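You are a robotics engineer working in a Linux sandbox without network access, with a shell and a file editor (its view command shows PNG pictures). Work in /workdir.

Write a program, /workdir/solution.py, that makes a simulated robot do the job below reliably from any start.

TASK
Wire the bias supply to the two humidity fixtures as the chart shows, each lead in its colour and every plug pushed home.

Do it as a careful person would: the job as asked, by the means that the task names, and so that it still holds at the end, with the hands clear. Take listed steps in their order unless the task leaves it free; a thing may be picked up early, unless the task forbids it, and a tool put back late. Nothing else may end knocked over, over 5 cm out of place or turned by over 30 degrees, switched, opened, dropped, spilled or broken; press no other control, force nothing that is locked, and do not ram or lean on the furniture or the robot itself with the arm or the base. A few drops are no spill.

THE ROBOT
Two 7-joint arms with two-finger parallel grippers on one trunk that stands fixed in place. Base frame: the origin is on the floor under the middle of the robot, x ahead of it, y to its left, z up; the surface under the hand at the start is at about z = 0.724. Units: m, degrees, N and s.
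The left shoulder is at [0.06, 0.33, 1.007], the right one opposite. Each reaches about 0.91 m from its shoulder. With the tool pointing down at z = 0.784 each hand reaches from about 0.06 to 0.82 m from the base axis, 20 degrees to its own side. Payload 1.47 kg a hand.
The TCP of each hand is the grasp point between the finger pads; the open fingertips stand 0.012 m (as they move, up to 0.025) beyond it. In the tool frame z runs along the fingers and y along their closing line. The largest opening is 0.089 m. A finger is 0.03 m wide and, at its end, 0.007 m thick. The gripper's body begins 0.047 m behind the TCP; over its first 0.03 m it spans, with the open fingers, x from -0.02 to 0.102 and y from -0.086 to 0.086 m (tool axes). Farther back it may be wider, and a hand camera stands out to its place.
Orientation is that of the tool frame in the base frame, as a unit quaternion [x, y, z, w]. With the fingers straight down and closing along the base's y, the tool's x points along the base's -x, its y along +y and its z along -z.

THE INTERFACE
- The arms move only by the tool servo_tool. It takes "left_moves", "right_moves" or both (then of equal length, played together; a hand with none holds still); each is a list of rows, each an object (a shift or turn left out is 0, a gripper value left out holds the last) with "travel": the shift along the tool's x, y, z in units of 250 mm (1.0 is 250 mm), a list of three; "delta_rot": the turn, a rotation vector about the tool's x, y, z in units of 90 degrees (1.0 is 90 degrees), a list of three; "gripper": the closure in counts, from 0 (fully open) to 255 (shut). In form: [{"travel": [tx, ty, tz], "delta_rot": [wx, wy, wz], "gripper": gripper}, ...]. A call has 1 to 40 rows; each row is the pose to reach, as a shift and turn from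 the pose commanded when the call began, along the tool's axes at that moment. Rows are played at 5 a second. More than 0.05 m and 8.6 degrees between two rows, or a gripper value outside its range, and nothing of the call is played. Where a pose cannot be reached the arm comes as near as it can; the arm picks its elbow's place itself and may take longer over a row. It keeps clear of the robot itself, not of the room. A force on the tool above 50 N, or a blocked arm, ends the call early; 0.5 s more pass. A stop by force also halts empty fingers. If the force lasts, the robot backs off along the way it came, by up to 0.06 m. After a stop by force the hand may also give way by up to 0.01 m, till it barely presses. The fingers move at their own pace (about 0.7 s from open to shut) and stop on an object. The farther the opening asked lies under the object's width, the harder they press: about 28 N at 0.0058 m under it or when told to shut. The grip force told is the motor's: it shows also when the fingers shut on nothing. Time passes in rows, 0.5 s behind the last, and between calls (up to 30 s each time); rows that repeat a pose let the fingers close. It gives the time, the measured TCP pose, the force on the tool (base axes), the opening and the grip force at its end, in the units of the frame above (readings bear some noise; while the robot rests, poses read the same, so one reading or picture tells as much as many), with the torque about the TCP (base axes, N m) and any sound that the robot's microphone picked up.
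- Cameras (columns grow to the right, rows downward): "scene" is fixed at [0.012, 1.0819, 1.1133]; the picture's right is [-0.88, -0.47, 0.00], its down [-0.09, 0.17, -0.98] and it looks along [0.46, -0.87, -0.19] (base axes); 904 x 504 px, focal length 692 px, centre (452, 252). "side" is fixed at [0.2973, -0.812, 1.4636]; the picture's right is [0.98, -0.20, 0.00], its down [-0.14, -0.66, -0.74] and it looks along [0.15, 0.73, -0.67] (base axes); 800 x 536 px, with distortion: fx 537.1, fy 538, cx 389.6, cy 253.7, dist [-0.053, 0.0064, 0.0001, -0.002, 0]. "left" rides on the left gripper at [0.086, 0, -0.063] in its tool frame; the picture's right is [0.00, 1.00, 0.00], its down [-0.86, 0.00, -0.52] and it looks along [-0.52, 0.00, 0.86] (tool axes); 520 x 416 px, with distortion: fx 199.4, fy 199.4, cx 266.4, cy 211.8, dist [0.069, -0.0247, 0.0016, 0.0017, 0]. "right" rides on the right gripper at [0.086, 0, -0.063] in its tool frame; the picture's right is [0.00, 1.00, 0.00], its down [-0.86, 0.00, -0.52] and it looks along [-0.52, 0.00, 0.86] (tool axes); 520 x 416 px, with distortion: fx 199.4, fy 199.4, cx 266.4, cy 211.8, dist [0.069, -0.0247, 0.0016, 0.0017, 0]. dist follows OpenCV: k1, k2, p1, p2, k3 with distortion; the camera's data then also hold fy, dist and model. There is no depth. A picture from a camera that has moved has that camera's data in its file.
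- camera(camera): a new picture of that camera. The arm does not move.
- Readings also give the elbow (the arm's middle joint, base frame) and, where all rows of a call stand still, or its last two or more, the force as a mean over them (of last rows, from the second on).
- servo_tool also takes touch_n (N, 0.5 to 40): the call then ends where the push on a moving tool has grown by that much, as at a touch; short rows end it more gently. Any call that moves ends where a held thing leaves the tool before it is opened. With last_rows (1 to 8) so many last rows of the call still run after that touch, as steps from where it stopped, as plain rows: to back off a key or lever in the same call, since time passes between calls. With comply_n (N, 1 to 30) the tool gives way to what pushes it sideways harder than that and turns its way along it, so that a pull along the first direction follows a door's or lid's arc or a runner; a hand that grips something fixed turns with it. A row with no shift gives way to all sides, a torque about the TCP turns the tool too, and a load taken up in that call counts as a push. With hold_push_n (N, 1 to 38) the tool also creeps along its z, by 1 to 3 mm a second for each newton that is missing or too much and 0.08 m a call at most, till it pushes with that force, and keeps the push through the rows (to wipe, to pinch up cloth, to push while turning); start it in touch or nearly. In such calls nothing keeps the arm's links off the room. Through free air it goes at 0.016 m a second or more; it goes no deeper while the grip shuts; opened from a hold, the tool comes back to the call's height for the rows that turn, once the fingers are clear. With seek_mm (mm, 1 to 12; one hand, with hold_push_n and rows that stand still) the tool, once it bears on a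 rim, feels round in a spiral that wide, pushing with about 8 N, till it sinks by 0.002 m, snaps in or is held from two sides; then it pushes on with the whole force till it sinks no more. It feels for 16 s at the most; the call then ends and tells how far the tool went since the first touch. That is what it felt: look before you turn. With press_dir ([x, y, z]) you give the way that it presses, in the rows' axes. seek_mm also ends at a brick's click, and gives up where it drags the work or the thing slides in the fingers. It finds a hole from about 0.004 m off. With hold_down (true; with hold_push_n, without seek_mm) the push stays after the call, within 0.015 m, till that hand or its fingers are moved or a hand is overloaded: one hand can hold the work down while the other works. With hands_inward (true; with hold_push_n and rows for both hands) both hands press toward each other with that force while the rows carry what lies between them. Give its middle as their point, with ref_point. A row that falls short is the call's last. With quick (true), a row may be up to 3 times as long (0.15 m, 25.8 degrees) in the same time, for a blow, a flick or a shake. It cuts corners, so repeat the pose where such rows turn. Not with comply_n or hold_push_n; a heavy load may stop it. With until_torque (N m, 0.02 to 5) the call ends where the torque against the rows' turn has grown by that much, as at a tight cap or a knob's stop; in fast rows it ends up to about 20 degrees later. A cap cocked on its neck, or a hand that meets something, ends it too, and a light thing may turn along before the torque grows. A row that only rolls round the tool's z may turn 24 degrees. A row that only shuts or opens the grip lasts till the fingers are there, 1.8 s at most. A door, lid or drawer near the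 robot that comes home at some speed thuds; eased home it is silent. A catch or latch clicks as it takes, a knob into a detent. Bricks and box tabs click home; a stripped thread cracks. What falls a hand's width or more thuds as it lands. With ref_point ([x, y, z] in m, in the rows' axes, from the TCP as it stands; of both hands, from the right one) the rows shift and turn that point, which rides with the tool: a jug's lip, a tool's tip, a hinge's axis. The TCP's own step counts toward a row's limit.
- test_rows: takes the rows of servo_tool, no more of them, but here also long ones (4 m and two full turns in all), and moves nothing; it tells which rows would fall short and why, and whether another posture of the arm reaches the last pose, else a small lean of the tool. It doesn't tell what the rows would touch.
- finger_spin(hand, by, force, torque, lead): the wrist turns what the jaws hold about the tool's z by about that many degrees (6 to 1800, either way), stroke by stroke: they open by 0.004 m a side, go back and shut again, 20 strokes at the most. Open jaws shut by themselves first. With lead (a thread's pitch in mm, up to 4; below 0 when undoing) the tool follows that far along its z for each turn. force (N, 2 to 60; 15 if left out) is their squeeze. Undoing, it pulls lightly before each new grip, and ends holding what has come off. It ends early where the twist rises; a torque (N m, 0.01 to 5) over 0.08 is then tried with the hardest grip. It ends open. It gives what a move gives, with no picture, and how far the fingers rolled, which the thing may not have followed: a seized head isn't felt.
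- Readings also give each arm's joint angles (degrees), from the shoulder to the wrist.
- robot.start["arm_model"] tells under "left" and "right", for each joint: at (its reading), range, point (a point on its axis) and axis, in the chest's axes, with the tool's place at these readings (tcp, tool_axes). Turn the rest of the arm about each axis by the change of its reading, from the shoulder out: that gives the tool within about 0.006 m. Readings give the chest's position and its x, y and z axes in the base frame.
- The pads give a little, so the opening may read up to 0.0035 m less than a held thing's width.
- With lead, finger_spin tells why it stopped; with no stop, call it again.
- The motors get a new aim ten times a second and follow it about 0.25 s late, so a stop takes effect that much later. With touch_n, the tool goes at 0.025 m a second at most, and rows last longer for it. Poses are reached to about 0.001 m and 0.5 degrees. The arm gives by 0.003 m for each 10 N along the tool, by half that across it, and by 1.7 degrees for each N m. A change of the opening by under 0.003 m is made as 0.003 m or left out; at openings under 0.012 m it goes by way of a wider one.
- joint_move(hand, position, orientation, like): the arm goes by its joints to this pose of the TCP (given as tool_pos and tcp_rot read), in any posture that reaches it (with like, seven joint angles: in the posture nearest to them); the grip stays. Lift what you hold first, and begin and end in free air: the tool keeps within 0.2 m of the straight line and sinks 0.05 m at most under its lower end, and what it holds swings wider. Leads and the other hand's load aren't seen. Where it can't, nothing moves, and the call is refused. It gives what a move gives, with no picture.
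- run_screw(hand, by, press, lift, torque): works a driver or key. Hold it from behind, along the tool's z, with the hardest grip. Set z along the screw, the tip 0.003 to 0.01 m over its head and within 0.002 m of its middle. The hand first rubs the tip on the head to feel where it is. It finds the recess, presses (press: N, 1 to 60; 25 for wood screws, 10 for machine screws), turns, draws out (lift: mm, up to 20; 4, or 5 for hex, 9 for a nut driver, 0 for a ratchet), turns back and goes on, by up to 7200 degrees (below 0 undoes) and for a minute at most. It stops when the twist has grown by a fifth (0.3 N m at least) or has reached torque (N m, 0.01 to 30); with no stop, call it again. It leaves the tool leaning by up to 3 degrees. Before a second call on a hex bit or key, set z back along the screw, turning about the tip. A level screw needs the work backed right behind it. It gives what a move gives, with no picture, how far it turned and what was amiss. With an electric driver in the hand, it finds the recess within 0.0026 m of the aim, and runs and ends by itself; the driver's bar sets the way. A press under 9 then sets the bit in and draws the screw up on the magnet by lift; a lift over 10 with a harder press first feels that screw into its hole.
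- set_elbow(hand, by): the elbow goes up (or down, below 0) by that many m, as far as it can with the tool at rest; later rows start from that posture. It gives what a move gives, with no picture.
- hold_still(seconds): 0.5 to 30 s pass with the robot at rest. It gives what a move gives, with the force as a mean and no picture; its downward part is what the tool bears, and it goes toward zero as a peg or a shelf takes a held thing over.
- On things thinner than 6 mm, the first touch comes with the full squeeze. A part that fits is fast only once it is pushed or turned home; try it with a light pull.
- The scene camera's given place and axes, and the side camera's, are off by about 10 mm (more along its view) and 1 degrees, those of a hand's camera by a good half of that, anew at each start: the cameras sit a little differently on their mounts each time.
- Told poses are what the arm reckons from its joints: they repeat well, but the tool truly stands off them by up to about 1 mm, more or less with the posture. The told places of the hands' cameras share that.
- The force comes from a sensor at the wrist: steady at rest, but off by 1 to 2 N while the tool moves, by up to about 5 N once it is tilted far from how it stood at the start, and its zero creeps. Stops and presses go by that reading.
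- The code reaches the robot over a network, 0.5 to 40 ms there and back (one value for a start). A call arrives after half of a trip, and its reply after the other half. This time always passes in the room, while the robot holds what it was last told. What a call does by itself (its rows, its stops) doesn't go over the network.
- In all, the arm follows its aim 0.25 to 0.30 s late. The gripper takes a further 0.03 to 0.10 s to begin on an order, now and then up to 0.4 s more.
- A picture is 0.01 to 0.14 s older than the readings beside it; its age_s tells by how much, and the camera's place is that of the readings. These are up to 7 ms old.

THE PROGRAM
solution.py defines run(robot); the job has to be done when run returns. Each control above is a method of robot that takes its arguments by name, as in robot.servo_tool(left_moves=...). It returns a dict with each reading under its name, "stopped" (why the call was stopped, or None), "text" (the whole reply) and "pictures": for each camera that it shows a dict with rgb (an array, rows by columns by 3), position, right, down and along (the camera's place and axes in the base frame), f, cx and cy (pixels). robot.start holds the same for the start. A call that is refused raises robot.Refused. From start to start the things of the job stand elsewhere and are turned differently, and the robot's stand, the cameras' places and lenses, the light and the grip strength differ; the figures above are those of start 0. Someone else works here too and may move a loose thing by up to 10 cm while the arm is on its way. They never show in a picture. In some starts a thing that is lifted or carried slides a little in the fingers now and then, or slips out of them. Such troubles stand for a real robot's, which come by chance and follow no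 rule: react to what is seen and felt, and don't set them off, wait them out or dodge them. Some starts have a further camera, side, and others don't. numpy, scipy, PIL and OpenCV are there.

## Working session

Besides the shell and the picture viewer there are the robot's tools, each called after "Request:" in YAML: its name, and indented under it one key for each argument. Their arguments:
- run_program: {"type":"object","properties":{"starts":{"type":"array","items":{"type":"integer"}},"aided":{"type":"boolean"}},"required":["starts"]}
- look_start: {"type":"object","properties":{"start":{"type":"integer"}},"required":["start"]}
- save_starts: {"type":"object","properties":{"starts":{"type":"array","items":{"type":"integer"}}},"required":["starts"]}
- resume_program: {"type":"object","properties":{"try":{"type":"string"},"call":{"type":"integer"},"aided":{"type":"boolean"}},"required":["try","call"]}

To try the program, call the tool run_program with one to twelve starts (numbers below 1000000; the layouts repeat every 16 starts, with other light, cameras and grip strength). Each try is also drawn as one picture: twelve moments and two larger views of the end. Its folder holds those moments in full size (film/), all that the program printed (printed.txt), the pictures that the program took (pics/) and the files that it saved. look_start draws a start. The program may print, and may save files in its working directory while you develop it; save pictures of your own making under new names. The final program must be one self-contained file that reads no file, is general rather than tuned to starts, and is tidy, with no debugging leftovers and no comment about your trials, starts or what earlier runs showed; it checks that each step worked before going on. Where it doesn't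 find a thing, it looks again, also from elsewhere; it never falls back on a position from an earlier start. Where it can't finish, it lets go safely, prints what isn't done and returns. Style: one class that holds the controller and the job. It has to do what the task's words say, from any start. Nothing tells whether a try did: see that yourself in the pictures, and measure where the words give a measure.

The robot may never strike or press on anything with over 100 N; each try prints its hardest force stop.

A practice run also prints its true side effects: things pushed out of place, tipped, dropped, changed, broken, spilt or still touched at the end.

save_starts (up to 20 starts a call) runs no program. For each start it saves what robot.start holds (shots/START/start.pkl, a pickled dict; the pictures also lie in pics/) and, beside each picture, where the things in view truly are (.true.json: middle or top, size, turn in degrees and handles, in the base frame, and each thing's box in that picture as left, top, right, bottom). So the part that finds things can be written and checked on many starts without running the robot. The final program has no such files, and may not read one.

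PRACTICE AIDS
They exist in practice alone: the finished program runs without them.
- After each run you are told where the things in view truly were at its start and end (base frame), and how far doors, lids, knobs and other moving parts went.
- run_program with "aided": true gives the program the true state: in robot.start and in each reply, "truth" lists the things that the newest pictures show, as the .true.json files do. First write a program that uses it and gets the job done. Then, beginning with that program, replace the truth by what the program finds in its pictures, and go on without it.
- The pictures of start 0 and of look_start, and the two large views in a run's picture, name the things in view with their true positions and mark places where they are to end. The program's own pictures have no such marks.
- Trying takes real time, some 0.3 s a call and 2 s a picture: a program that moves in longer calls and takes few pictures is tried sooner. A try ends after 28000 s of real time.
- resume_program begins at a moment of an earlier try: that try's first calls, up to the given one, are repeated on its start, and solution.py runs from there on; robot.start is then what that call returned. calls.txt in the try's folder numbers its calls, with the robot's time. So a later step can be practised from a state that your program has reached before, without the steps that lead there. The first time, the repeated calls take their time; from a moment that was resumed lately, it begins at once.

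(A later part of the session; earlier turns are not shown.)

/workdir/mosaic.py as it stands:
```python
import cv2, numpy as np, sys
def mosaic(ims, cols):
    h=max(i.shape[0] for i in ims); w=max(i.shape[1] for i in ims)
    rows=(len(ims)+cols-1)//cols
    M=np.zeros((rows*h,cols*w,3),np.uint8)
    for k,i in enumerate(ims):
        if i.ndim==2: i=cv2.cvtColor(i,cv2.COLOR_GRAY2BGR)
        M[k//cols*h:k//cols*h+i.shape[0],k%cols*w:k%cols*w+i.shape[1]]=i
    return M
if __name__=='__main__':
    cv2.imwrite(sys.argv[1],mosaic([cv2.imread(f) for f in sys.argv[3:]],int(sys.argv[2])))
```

```bash
cd /workdir; ls runs/002_start0 runs/002_start0/*/; head -30 runs/002_start0/printed.txt; cat runs/002_start0/calls.txt | head; python3 - <<'E'
import pickle,cv2
from mosaic import mosaic
ims=[]
for i in [0,1,2,4,6,7,8,9,10,11]:
    d=pickle.load(open(f'runs/002_start0/look{i:02d}.pkl','rb'))
    for k,v in d['pictures'].items(): ims.append(v['rgb'][...,::-1])
print(d['taken'],len(d['truth']))
cv2.imwrite('my/a.png',mosaic(ims,4))
E
```

```text
runs/002_start0:
calls.txt
film
film.png
look00.pkl
look01.pkl
look02.pkl
look03.pkl
look04.pkl
look05.pkl
look06.pkl
look07.pkl
look08.pkl
look09.pkl
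look10.pkl
look11.pkl
pics
printed.txt
solution.py

runs/002_start0/film/:
00_0s.png
01_6s.png
02_6s.png
03_6s.png
04_6s.png
05_7s.png
06_7s.png
07_13s.png
08_13s.png
09_19s.png
10_19s.png
11_22s.png

runs/002_start0/pics/:
000_left.json
000_left.png
000_right.json
000_right.png
000_scene.json
000_scene.png
000_side.json
000_side.png
003_left.json
003_left.png
005_left.json
005_left.png
008_left.json
008_left.png
009_scene.json
009_scene.png
011_left.json
011_left.png
012_scene.json
012_scene.png
014_left.json
014_left.png
016_left.json
016_left.png
018_left.json
018_left.png
021_left.json
021_left.png
025_right.json
025_right.png
027_right.json
027_right.png
['Refused', 'start']
move right [ 0.4  -0.38  1.  ] -> [0.3998, -0.3808, 1.0] [-0.11  0.    0.  ] 0.0888 None [] 1.8 1.29 [52.8, -42.4, -47.8, 134.3, -30.5, 78.9, -159.9]
time: 1.8
left_tool_pos: [0.4332, 0.1624, 1.0425]
left_tcp_rot: [0.0, 1.0, 0.0, 0.0]
left_force: [0.0, 0.2, -0.2]
left_torque: [-0.03, 0.0, 0.0]
left_finger_gap: 0.0888
left_finger_force: 0.1
left_joint angles: [51.0, -15.0, -23.7, 118.7, -6.2, 75.2, -150.4]
left_elbow: [0.0577, 0.3661, 1.302]
right_tool_pos: [0.3998, -0.3808, 1.0]
right_tcp_rot: [0.0, 1.0, 0.001, 0.0]
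right_force: [0.1, 0.1, -0.1]
right_torque: [-0.01, 0.01, 0.0]
right_finger_gap: 0.0888
right_finger_force: 0.0
right_joint angles: [52.8, -42.4, -47.8, 134.3, -30.5, 78.9, -159.9]
right_elbow: [-0.013, -0.4901, 1.2469]
right joints allow a turn about the tool's z of: [360.0, -60.0]
chest position: [-0.0, 0.0001, 1.007]
chest axes: [[1.0, -0.0001, 0.0], [0.0001, 1.0, 0.0], [0.0, 0.0, 1.0]]
move left [0.5  0.18 0.9 ] -> [0.5002, 0.1804, 0.8994] [ 0.    0.   -0.11] 0.0888 None [] 3.5 1.21 [47.1, 4.2, -28.8, 124.3, 2.6, 52.1, -163.1]
look 0 dict_keys(['stopped', 'text', 'taken', 'truth', 'pictures']) taken
[]
move left [0.5  0.18 0.8 ] -> [0.4994, 0.1805, 0.7997] [-0.11  0.23  0.  ] 0.0444 None [] 4.6 0.9 [43.7, 16.0, -24.9, 129.0, 11.0, 37.1, -169.2]
look 1 dict_keys(['stopped', 'text', 'taken', 'truth', 'pictures']) taken
[]
move left [0.53 0.18 0.77] -> [0.5308, 0.1791, 0.7704] [ 0.13 -0.22  0.13] 0.0126 None [] 5.6 0.74 [43.2, 25.1, -25.5, 122.7, 18.4, 35.5, -165.4]
look 2 dict_keys(['stopped', 'text', 'taken', 'truth', 'pictures']) taken
1 1.8 s servo_tool
2 3.5 s servo_tool
3 3.5 s camera
4 4.6 s servo_tool
5 4.7 s camera
6 5.6 s servo_tool
7 5.6 s camera
8 5.7 s camera
9 7.3 s servo_tool
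10 7.3 s camera
 16
```

View /workdir/my/a.png

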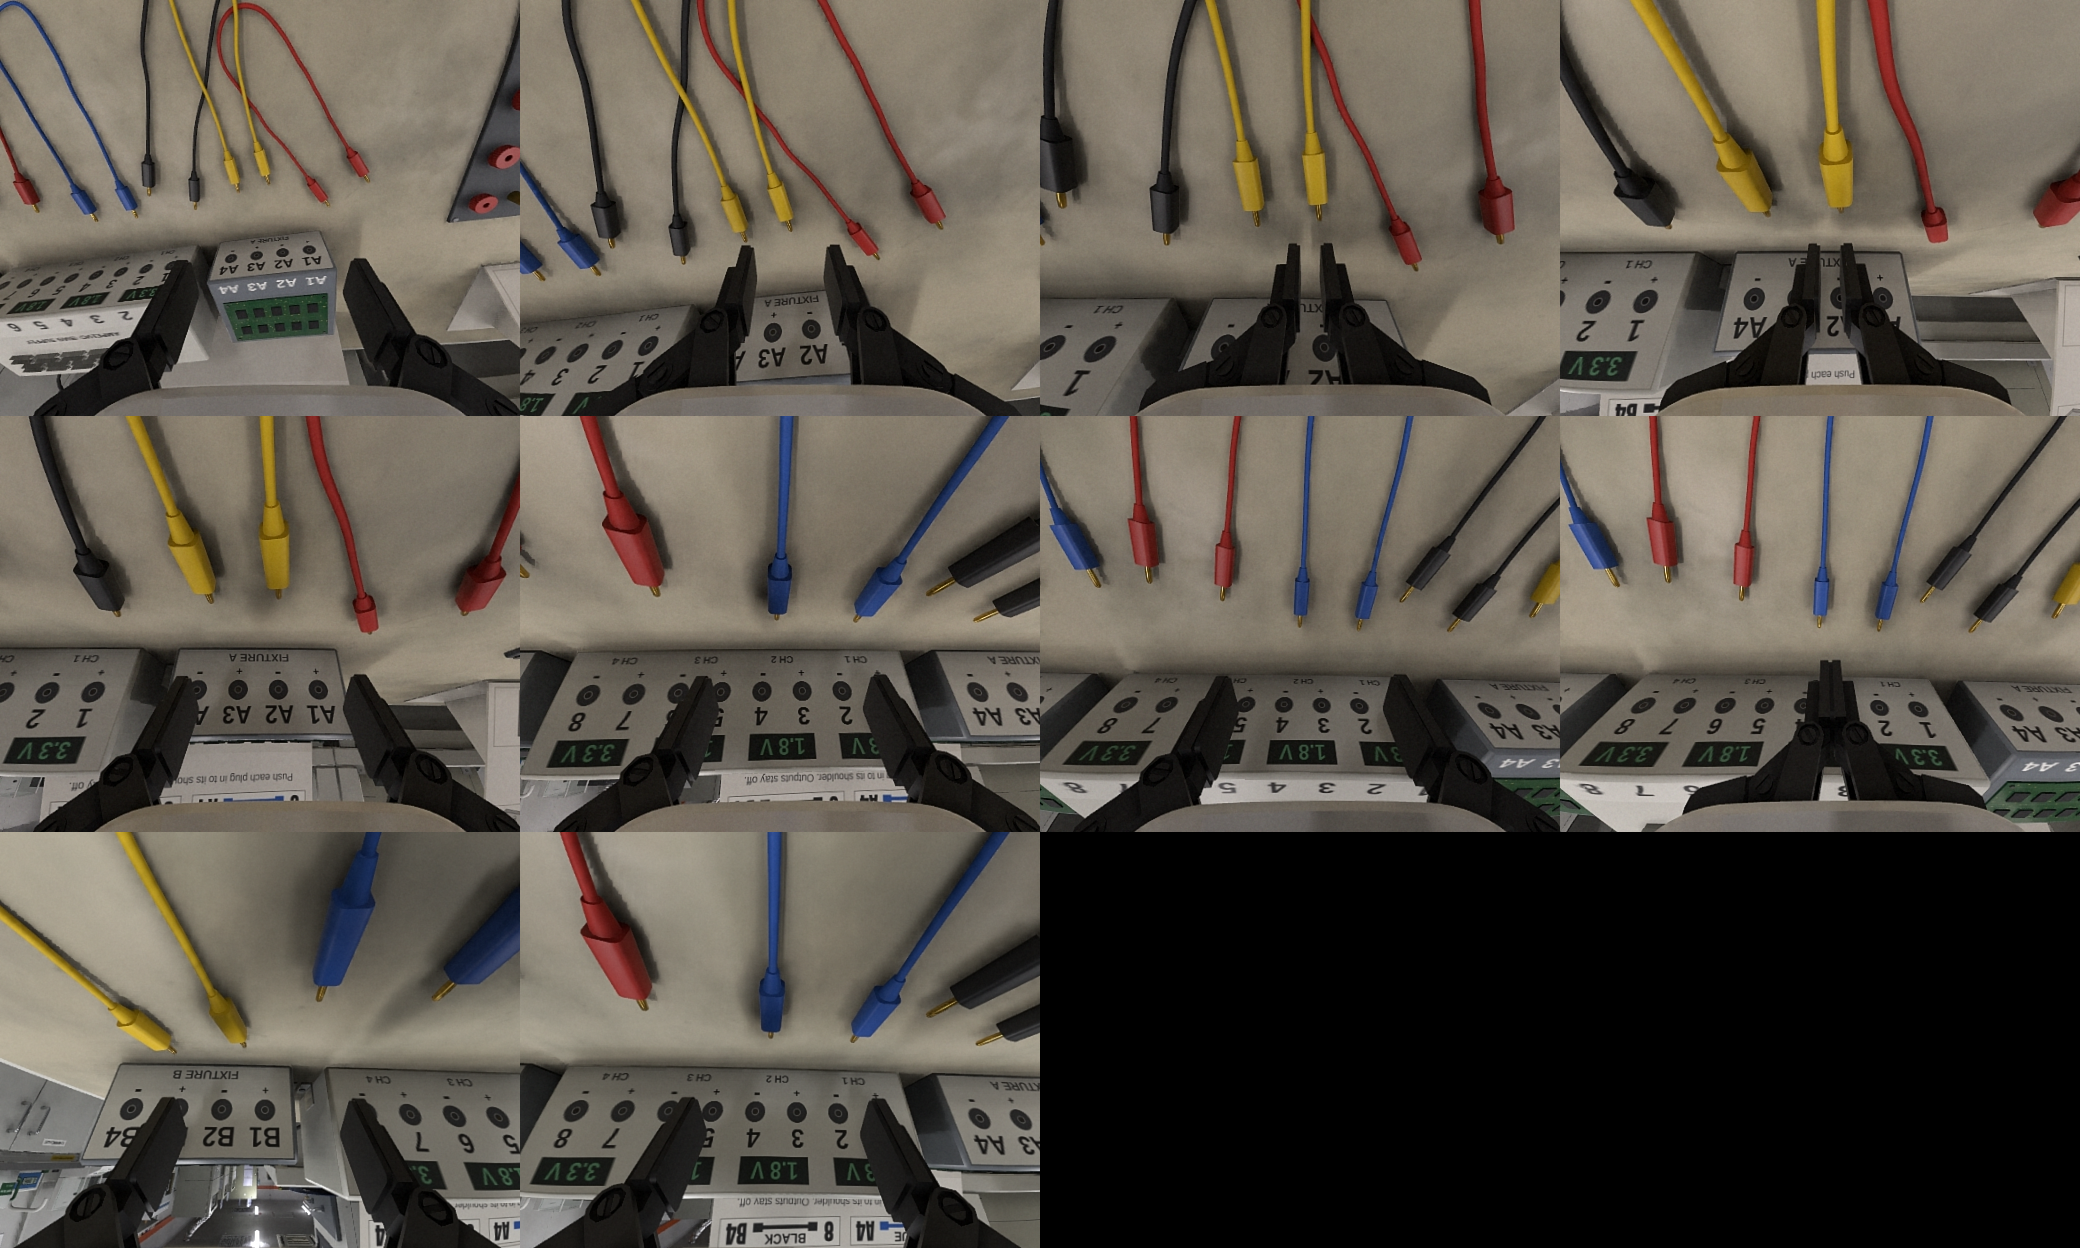

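```bash
cd /workdir; python3 - <<'E'
import pickle,cv2
from mosaic import mosaic
def L(i):
    d=pickle.load(open(f'runs/002_start0/look{i:02d}.pkl','rb'))
    return list(d['pictures'].values())[0]['rgb'][...,::-1]
def Z(im,x0,y0,w,h,s): return cv2.resize(im[y0:y0+h,x0:x0+w],None,fx=s,fy=s,interpolation=cv2.INTER_CUBIC)
cv2.imwrite('my/a.png',mosaic([Z(L(6),170,220,190,120,4),Z(L(11),30,50,190,130,4),Z(L(3),330,180,250,200,3),Z(L(5),330,180,250,200,3)],2))
E
```

```text
(no output)
```

View /workdir/my/a.png

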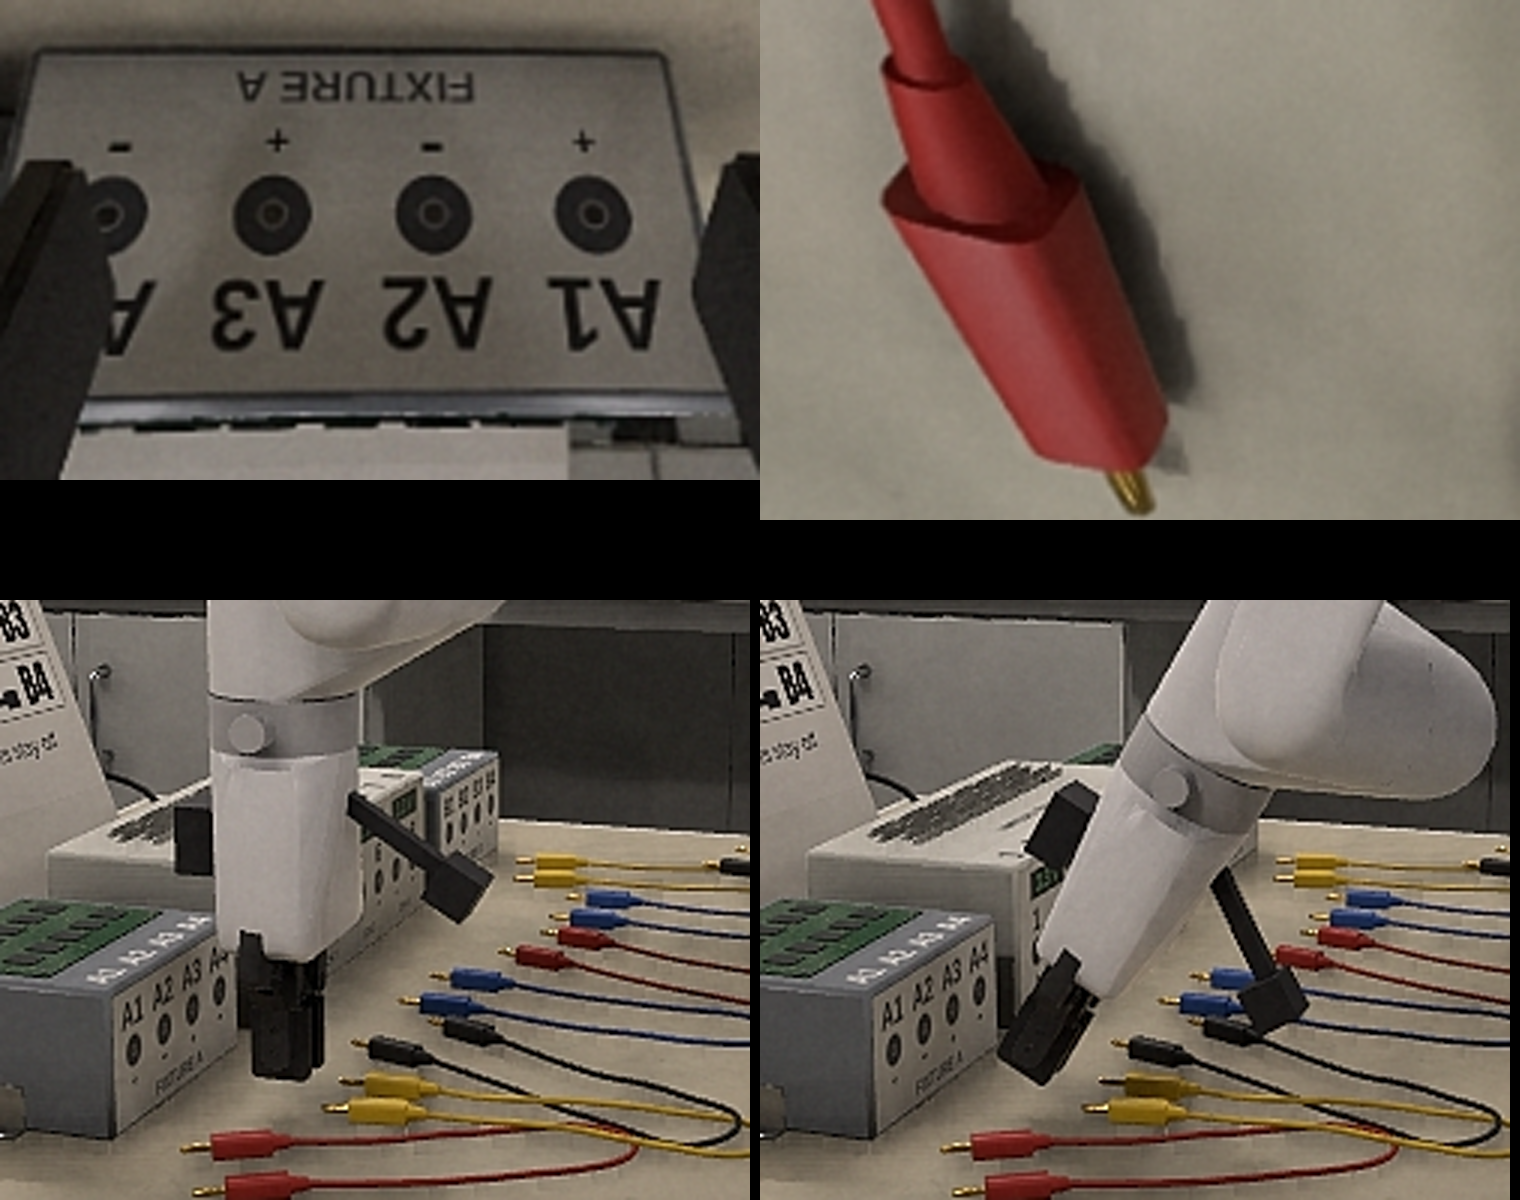

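```bash
cd /workdir; cat > vis.py <<'E'
import numpy as np, cv2, pickle, json
class Cam:
    def __init__(s,p):
        s.rgb=np.ascontiguousarray(p['rgb']); s.t=np.array(p['position'],float)
        R=np.array([p['right'],p['down'],p['along']],float).T
        u,_,vt=np.linalg.svd(R); s.R=u@vt
        s.K=np.array([[p['f'],0,p['cx']],[0,p.get('fy',p['f']),p['cy']],[0,0,1.]])
        s.D=np.array(p.get('dist',np.zeros(5)),float)
    def proj(s,X):
        X=np.asarray(X,float); c=(X.reshape(-1,3)-s.t)@s.R
        return cv2.projectPoints(c,np.zeros(3),np.zeros(3),s.K,s.D)[0].reshape(X.shape[:-1]+(2,))
    def ray(s,uv):
        uv=np.asarray(uv,float)
        n=cv2.undistortPoints(uv.reshape(-1,1,2),s.K,s.D).reshape(-1,2)
        d=np.c_[n,np.ones(len(n))]@s.R.T
        return (d/np.linalg.norm(d,axis=1,keepdims=True)).reshape(uv.shape[:-1]+(3,))
    def plane(s,o,a,b,w,h,res):
        g=np.array(o)+np.arange(w)[None,:,None]*res*np.array(a)+np.arange(h)[:,None,None]*res*np.array(b)
        m=s.proj(g).astype(np.float32)
        return cv2.remap(s.rgb,m[...,0],m[...,1],cv2.INTER_CUBIC)
def load(path):
    p=json.load(open(path+'.json')); p['rgb']=cv2.imread(path+'.png')[...,::-1].copy(); return p
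E
python3 - <<'E'
from vis import *
from mosaic import mosaic
def L(i):
    d=pickle.load(open(f'runs/002_start0/look{i:02d}.pkl','rb'))
    return Cam(list(d['pictures'].values())[0])
for i in [0,6,7,8,9,10,11]:
    c=L(i); g=cv2.cvtColor(c.rgb,cv2.COLOR_RGB2GRAY)
    bg=cv2.morphologyEx(g,cv2.MORPH_CLOSE,np.ones((31,31),np.uint8))
    m=(g<0.6*bg).astype(np.uint8)
    cs,_=cv2.findContours(m,cv2.RETR_EXTERNAL,cv2.CHAIN_APPROX_NONE)
    out=[]
    for k in cs:
        if len(k)<15: continue
        e=cv2.fitEllipse(k); A=cv2.contourArea(k)
        if abs(A/(np.pi/4*e[1][0]*e[1][1]+1e-6)-1)<0.03 and A>40 and e[1][0]/e[1][1]>0.4: out.append(np.round([*e[0],*e[1]],1).tolist())
    print(i,sorted(out))
c=L(8)
a=np.radians(5); u=np.array([np.cos(a),np.sin(a),0]); v=np.array([-np.sin(a),np.cos(a),0])
ims=[c.plane(np.array([.536,-.061,.730])-0.04*u-0.015*v,u,v,800,300,1e-4)]
c=L(0); a=np.radians(16); u=np.array([np.cos(a),np.sin(a),0]); v=np.array([-np.sin(a),np.cos(a),0])
for i in (0,1,2): ims.append(L(i).plane(np.array([.483,.175,.730])-0.04*u-0.015*v,u,v,800,300,1e-4))
a=np.radians(-16); u=np.array([np.cos(a),np.sin(a),0]); v=np.array([-np.sin(a),np.cos(a),0])
for i in (8,): ims.append(L(i).plane(np.array([.498,.032,.730])-0.04*u-0.015*v,u,v,800,300,1e-4))
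for im in ims:
    for x in range(0,800,100): cv2.line(im,(x,0),(x,40),(255,255,255))
    cv2.line(im,(0,150),(800,150),(255,255,255))
cv2.imwrite('my/a.png',mosaic([i[...,::-1] for i in ims],2))
E
```

```text
0 [[230.5, 258.0, 7.4, 11.8], [256.2, 255.1, 7.8, 11.7], [282.2, 252.2, 8.1, 11.7], [431.1, 352.7, 19.6, 38.5]]
6 [[46.8, 276.1, 15.9, 26.5], [92.7, 275.7, 16.4, 25.5], [237.5, 273.3, 18.4, 19.5], [277.9, 273.2, 18.1, 19.0], [317.8, 273.3, 17.1, 19.9]]
7 [[67.7, 279.0, 16.1, 26.1], [113.3, 277.9, 16.7, 24.5], [241.4, 275.0, 18.1, 19.6], [281.7, 274.6, 17.6, 19.4], [321.6, 274.5, 17.0, 20.3], [457.1, 275.5, 14.5, 23.7], [496.9, 275.7, 13.7, 23.9]]
8 [[85.1, 288.5, 10.9, 25.9], [126.2, 288.3, 11.8, 23.7], [243.5, 288.4, 14.6, 17.5], [281.3, 288.9, 14.2, 17.2], [318.9, 289.7, 13.6, 18.9], [449.0, 294.3, 10.1, 25.1]]
9 [[82.8, 289.2, 10.9, 25.8], [124.2, 289.3, 11.9, 23.8], [164.7, 289.2, 12.8, 21.6], [204.1, 289.3, 13.9, 19.3], [319.0, 291.5, 13.6, 19.2], [357.7, 292.8, 12.4, 20.8]]
10 [[86.9, 372.1, 21.5, 43.2], [131.0, 276.7, 17.6, 25.2], [221.1, 277.0, 19.1, 21.3], [264.5, 277.7, 19.4, 20.2], [409.7, 282.1, 16.5, 24.5], [434.8, 375.5, 23.2, 43.7], [454.0, 283.9, 15.7, 26.0], [497.4, 285.0, 15.0, 26.0]]
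11 [[55.6, 278.5, 16.4, 27.1], [86.9, 372.1, 21.4, 43.3], [102.3, 278.7, 17.0, 25.9], [192.3, 278.8, 17.8, 21.8], [234.6, 279.3, 18.7, 20.2], [276.3, 279.9, 18.7, 20.3], [317.6, 281.0, 17.7, 20.9], [434.6, 375.3, 23.4, 44.0], [459.0, 286.1, 14.9, 25.0], [500.4, 287.3, 14.2, 25.4]]
```

View /workdir/my/a.png

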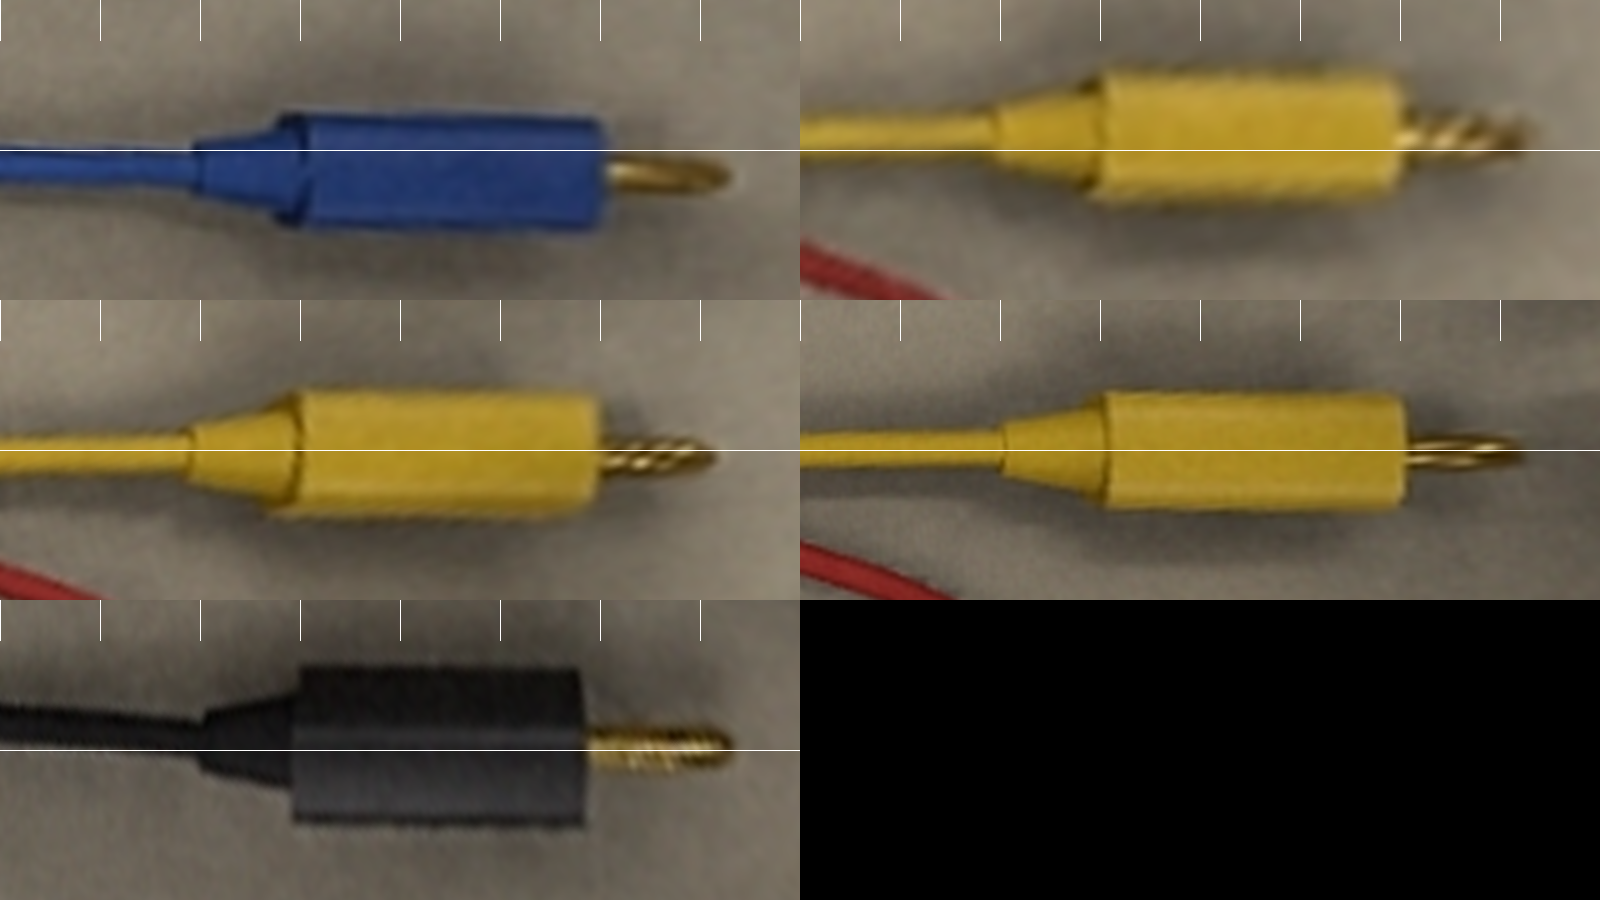

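```bash
cd /workdir; python3 - <<'E'
from vis import *
from mosaic import mosaic
def L(i):
    d=pickle.load(open(f'runs/002_start0/look{i:02d}.pkl','rb'))
    return Cam(list(d['pictures'].values())[0])
def tri(obs):
    A=np.zeros((3,3));b=np.zeros(3)
    for i,uv in obs:
        c=L(i); d=c.ray(uv); P=np.eye(3)-np.outer(d,d); A+=P;b+=P@c.t
    return np.linalg.solve(A,b)
P={'A3':tri([(0,(256.2,255.1)),(6,(237.5,273.3)),(7,(496.9,275.7))]),
'A4':tri([(0,(230.5,258)),(7,(457.1,275.5)),(8,(449,294.3))]),
'A2':tri([(0,(282.2,252.2)),(6,(277.9,273.2))]),
'2':tri([(6,(46.8,276.1)),(7,(321.6,274.5)),(8,(318.9,289.7))]),
'1':tri([(6,(92.7,275.7)),(9,(357.7,292.8))]),
'8':tri([(7,(67.7,279)),(8,(85.1,288.5))]),
'7':tri([(7,(113.3,277.9)),(8,(126.2,288.3))]),
'7r':tri([(10,(409.7,282.1)),(11,(102.3,278.7))]),
'4':tri([(7,(241.4,275)),(8,(243.5,288.4))]),
'3':tri([(7,(281.7,274.6)),(8,(281.3,288.9))]),}
for k,v in P.items(): print(k,v.round(4))
ims=[]
for s in range(16):
    d=pickle.load(open(f'shots/{s}/start.pkl','rb'))
    T=json.load(open(f'shots/{s}/pics/000_left.true.json'))['things']
    z=min(t['foot_top_z'][0] for t in T if 'plug' in t['name'])
    print(s,z,[(t['name'][:3],t['yaw']+90,t['tilt'],round(t['centre'][2]-z,3)) for t in T if 'plug' in t['name'] and (t['tilt']!=90 or t['centre'][2]-z>0.0075)], set(t['name'] for t in T if 'plug' not in t['name'] and 'lead' not in t['name']))
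    a=Cam(d['pictures']['left']).plane([0.8,0.48,z+.006],[0,-1,0],[-1,0,0],540,290,0.002)
    b=Cam(d['pictures']['right']).plane([0.8,0.48,z+.006],[0,-1,0],[-1,0,0],540,290,0.002)
    a[:,280:]=b[:,280:]
    cv2.putText(a,str(s),(5,280),0,0.7,(255,0,255),2)
    ims.append(a[...,::-1])
cv2.imwrite('my/a.png',mosaic(ims,3))
E
```

```text
A3 [0.6072 0.1668 0.7625]
A4 [0.6112 0.13   0.7604]
A2 [0.5956 0.2012 0.7659]
2 [0.6288 0.0125 0.763 ]
1 [0.6233 0.0485 0.7624]
8 [ 0.6462 -0.1915  0.7682]
7 [ 0.6416 -0.1584  0.7678]
7r [ 0.6517 -0.1708  0.7682]
4 [ 0.628  -0.0593  0.7668]
3 [ 0.6233 -0.0261  0.7664]
0 0.724 [] set()
1 0.719 [] set()
2 0.723 [] set()
3 0.722 [] set()
4 0.719 [] set()
5 0.714 [] set()
6 0.717 [('bla', -19.0, 89, 0.007)] set()
7 0.714 [] set()
8 0.717 [] set()
9 0.719 [('yel', 13.0, 89, 0.007)] set()
10 0.717 [] set()
11 0.712 [] set()
12 0.714 [] set()
13 0.719 [('blu', 31.0, 89, 0.006)] set()
14 0.712 [] set()
15 0.726 [('red', -1.0, 89, 0.006)] set()
```

View /workdir/my/a.png

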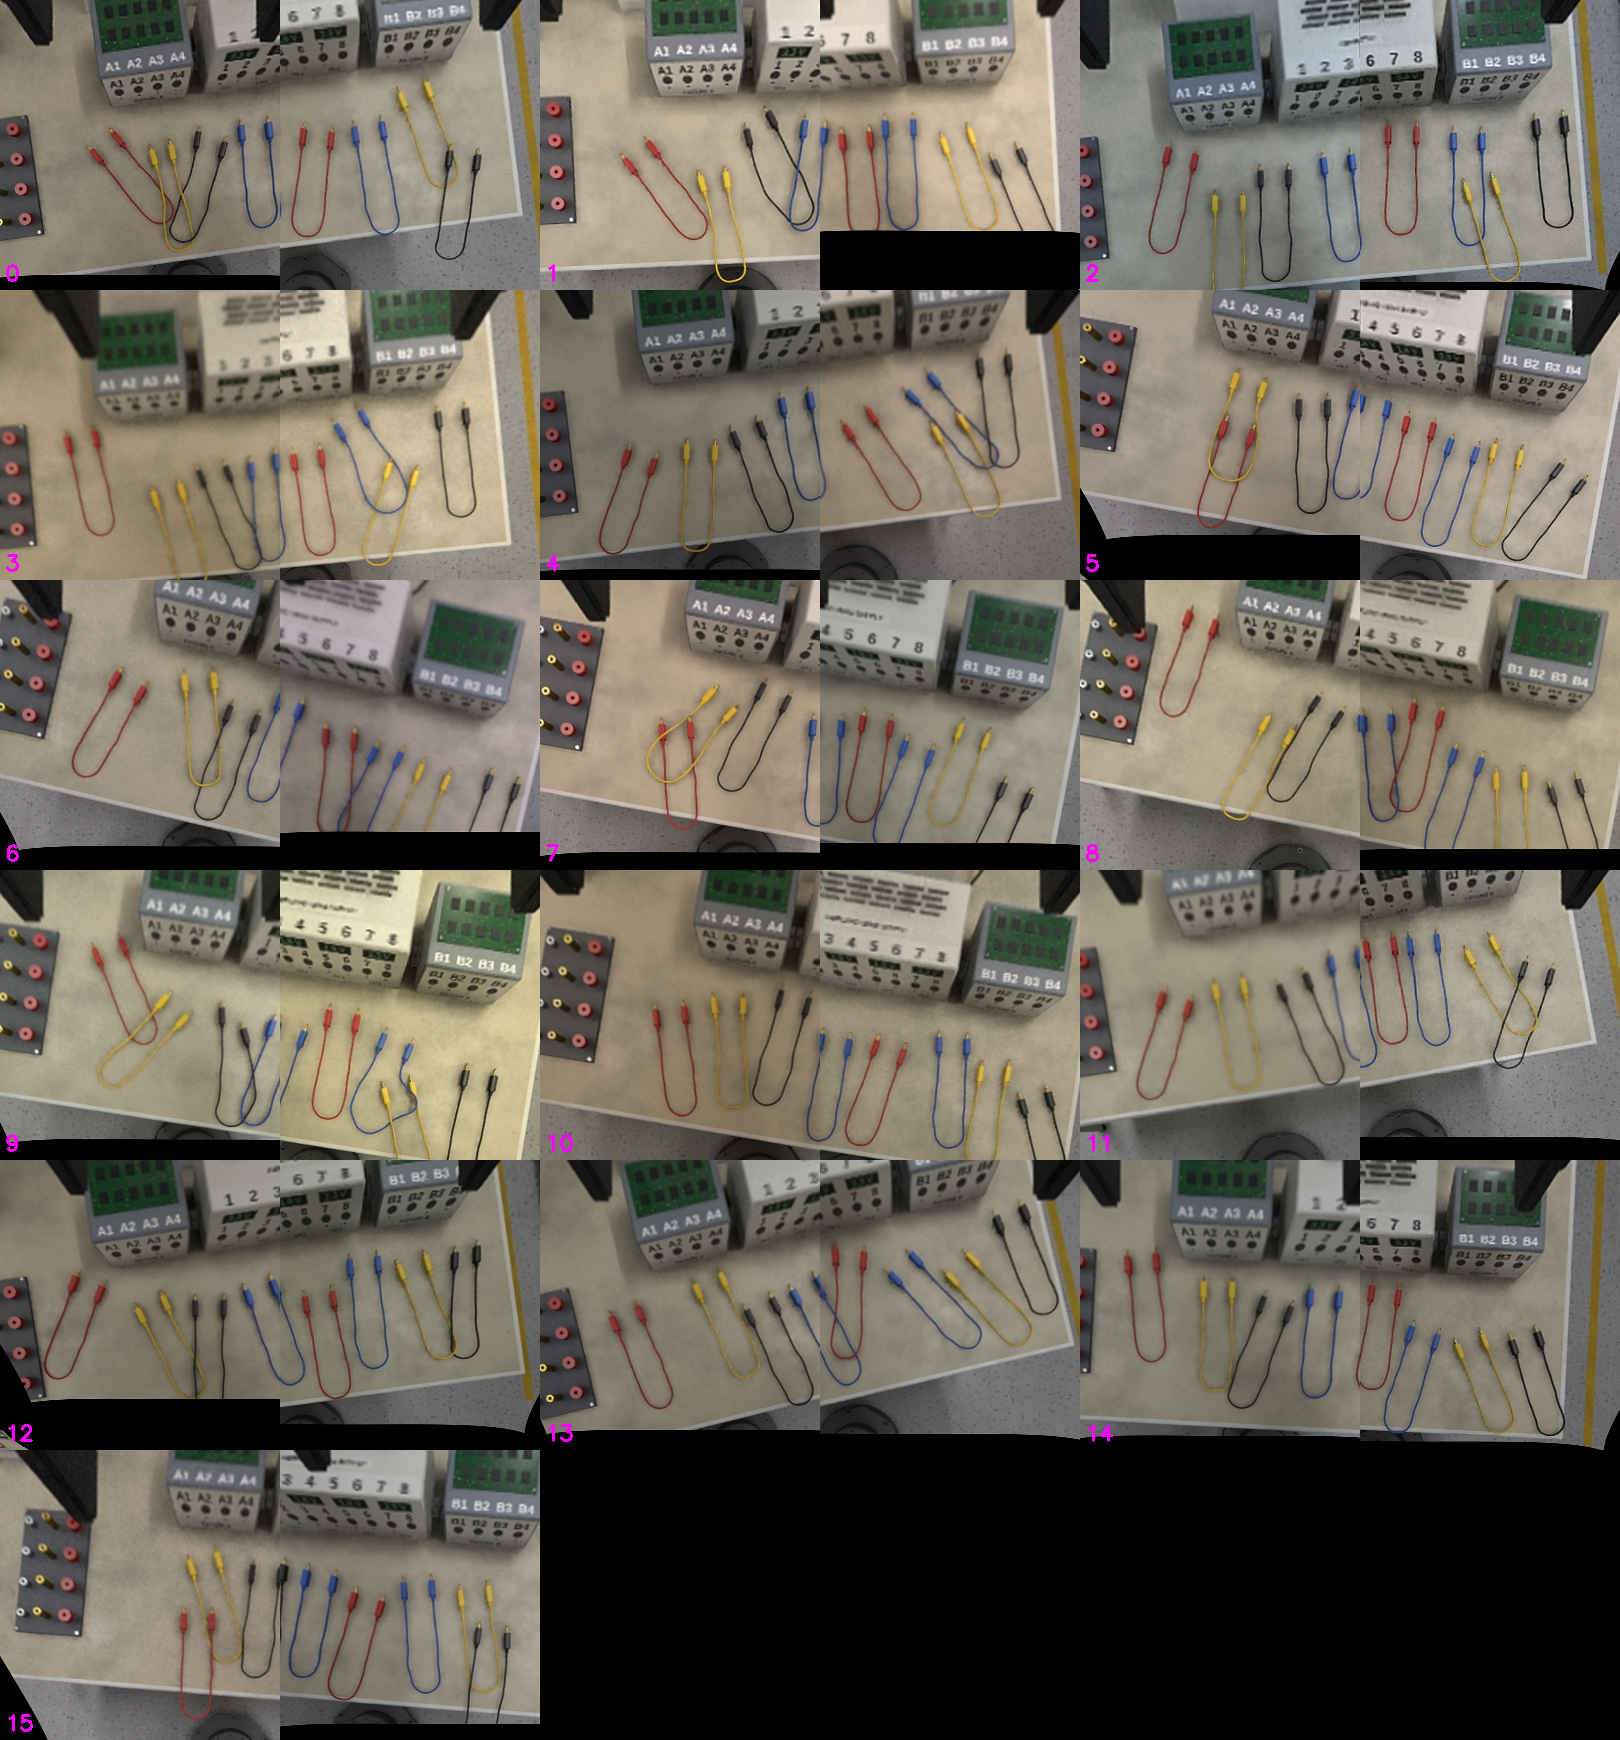

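```bash
cd /workdir; cat > solution.py <<'E'
import numpy as np, pickle, time
from scipy.spatial.transform import Rotation as Rot, Slerp
DOWN=Rot.from_quat([0,1,0,0])
def ori(yaw=0,pitch=0,roll=0):
    return Rot.from_euler('ZYX',[yaw,-pitch,roll],degrees=True)*DOWN
class J:
    def __init__(s,robot):
        s.r=robot; s.last=robot.start; s.n=0
        s.cmd={h:s.pose(h) for h in ('left','right')}
    def pose(s,h):
        return np.array(s.last[h+'_tool_pos']),Rot.from_quat(s.last[h+'_tcp_rot'])
    def move(s,h,p,R,grip=None,step=0.04,hold=0,**kw):
        p0,R0=s.cmd[h]
        d=R0.inv().apply(np.array(p)-p0); w=(R0.inv()*R).as_rotvec(degrees=True)
        n=int(max(1,np.ceil(np.linalg.norm(d)/step),np.ceil(np.linalg.norm(w)/8)))
        rows=[dict(travel=(d*k/n/0.25).tolist(),delta_rot=(w*k/n/90).tolist()) for k in range(1,n+1)]
        rows+=[dict(rows[-1])]*hold
        if grip is not None:
            for r in rows: r['gripper']=grip
        t=time.time()
        s.last=s.r.servo_tool(**{h+'_moves':rows},**kw)
        s.cmd[h]=(np.array(p),R)
        print('move',h,np.round(p,4),'err',np.round((s.pose(h)[0]-p)*1000,1),np.round((R.inv()*s.pose(h)[1]).as_rotvec(degrees=True),2),s.last[h+'_finger_gap'],s.last['stopped'],s.last['time'],s.last[h+'_force'],s.last[h+'_joint angles'],s.last[h+'_elbow'],[l for l in s.last['text'].split('\n') if not l.startswith(('left_','right_','chest','time'))])
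    def look(s,c):
        r=s.r.camera(camera=c)
        pickle.dump(dict(pic=r['pictures'][c],hand=c,state=dict(s.last)),open(f'look{s.n:02d}.pkl','wb')); s.n+=1
def run(robot):
    j=J(robot)
    for h,sg in (('left',1),('right',-1)):
        j.move(h,[0.40,sg*0.33-0.05,1.0],ori())
    for h,sg in (('left',1),('right',-1)):
        y=-0.07
        for p,o,g in [([0.45,y+sg*0.18,0.90],(0,20,0),0),([0.5,y+sg*0.25,0.87],(-sg*20,20,0),255),([0.5,y+sg*0.1,0.87],(sg*35,20,0),200),([0.5,y+sg*0.1,0.87],(0,15,25),0),([0.5,y+sg*0.1,0.87],(0,15,-25),0),([0.5,y,0.84],(0,0,0),0),([0.5,y,0.84],(sg*30,0,0),128),([0.5,y+sg*0.2,0.84],(-sg*30,0,0),255),([0.5,y+sg*0.22,0.80],(0,0,0),0)]:
            j.move(h,p,ori(*o),g,hold=1); j.look(h)
        j.move(h,[0.45,sg*0.33,0.8],ori(-sg*40))
        for a in (-180,180):
            r=robot.test_rows(**{h+'_moves':[dict(delta_rot=[0,0,a/90*k/12]) for k in range(1,13)]}); print(r)
        j.move(h,[0.45,sg*0.33,0.8],ori(-sg*70))
        j.move(h,[0.45,sg*0.33,0.8],ori(sg*70))
        j.move(h,[0.40,sg*0.33-0.05,1.0],ori())
E
```

```text
(no output)
```

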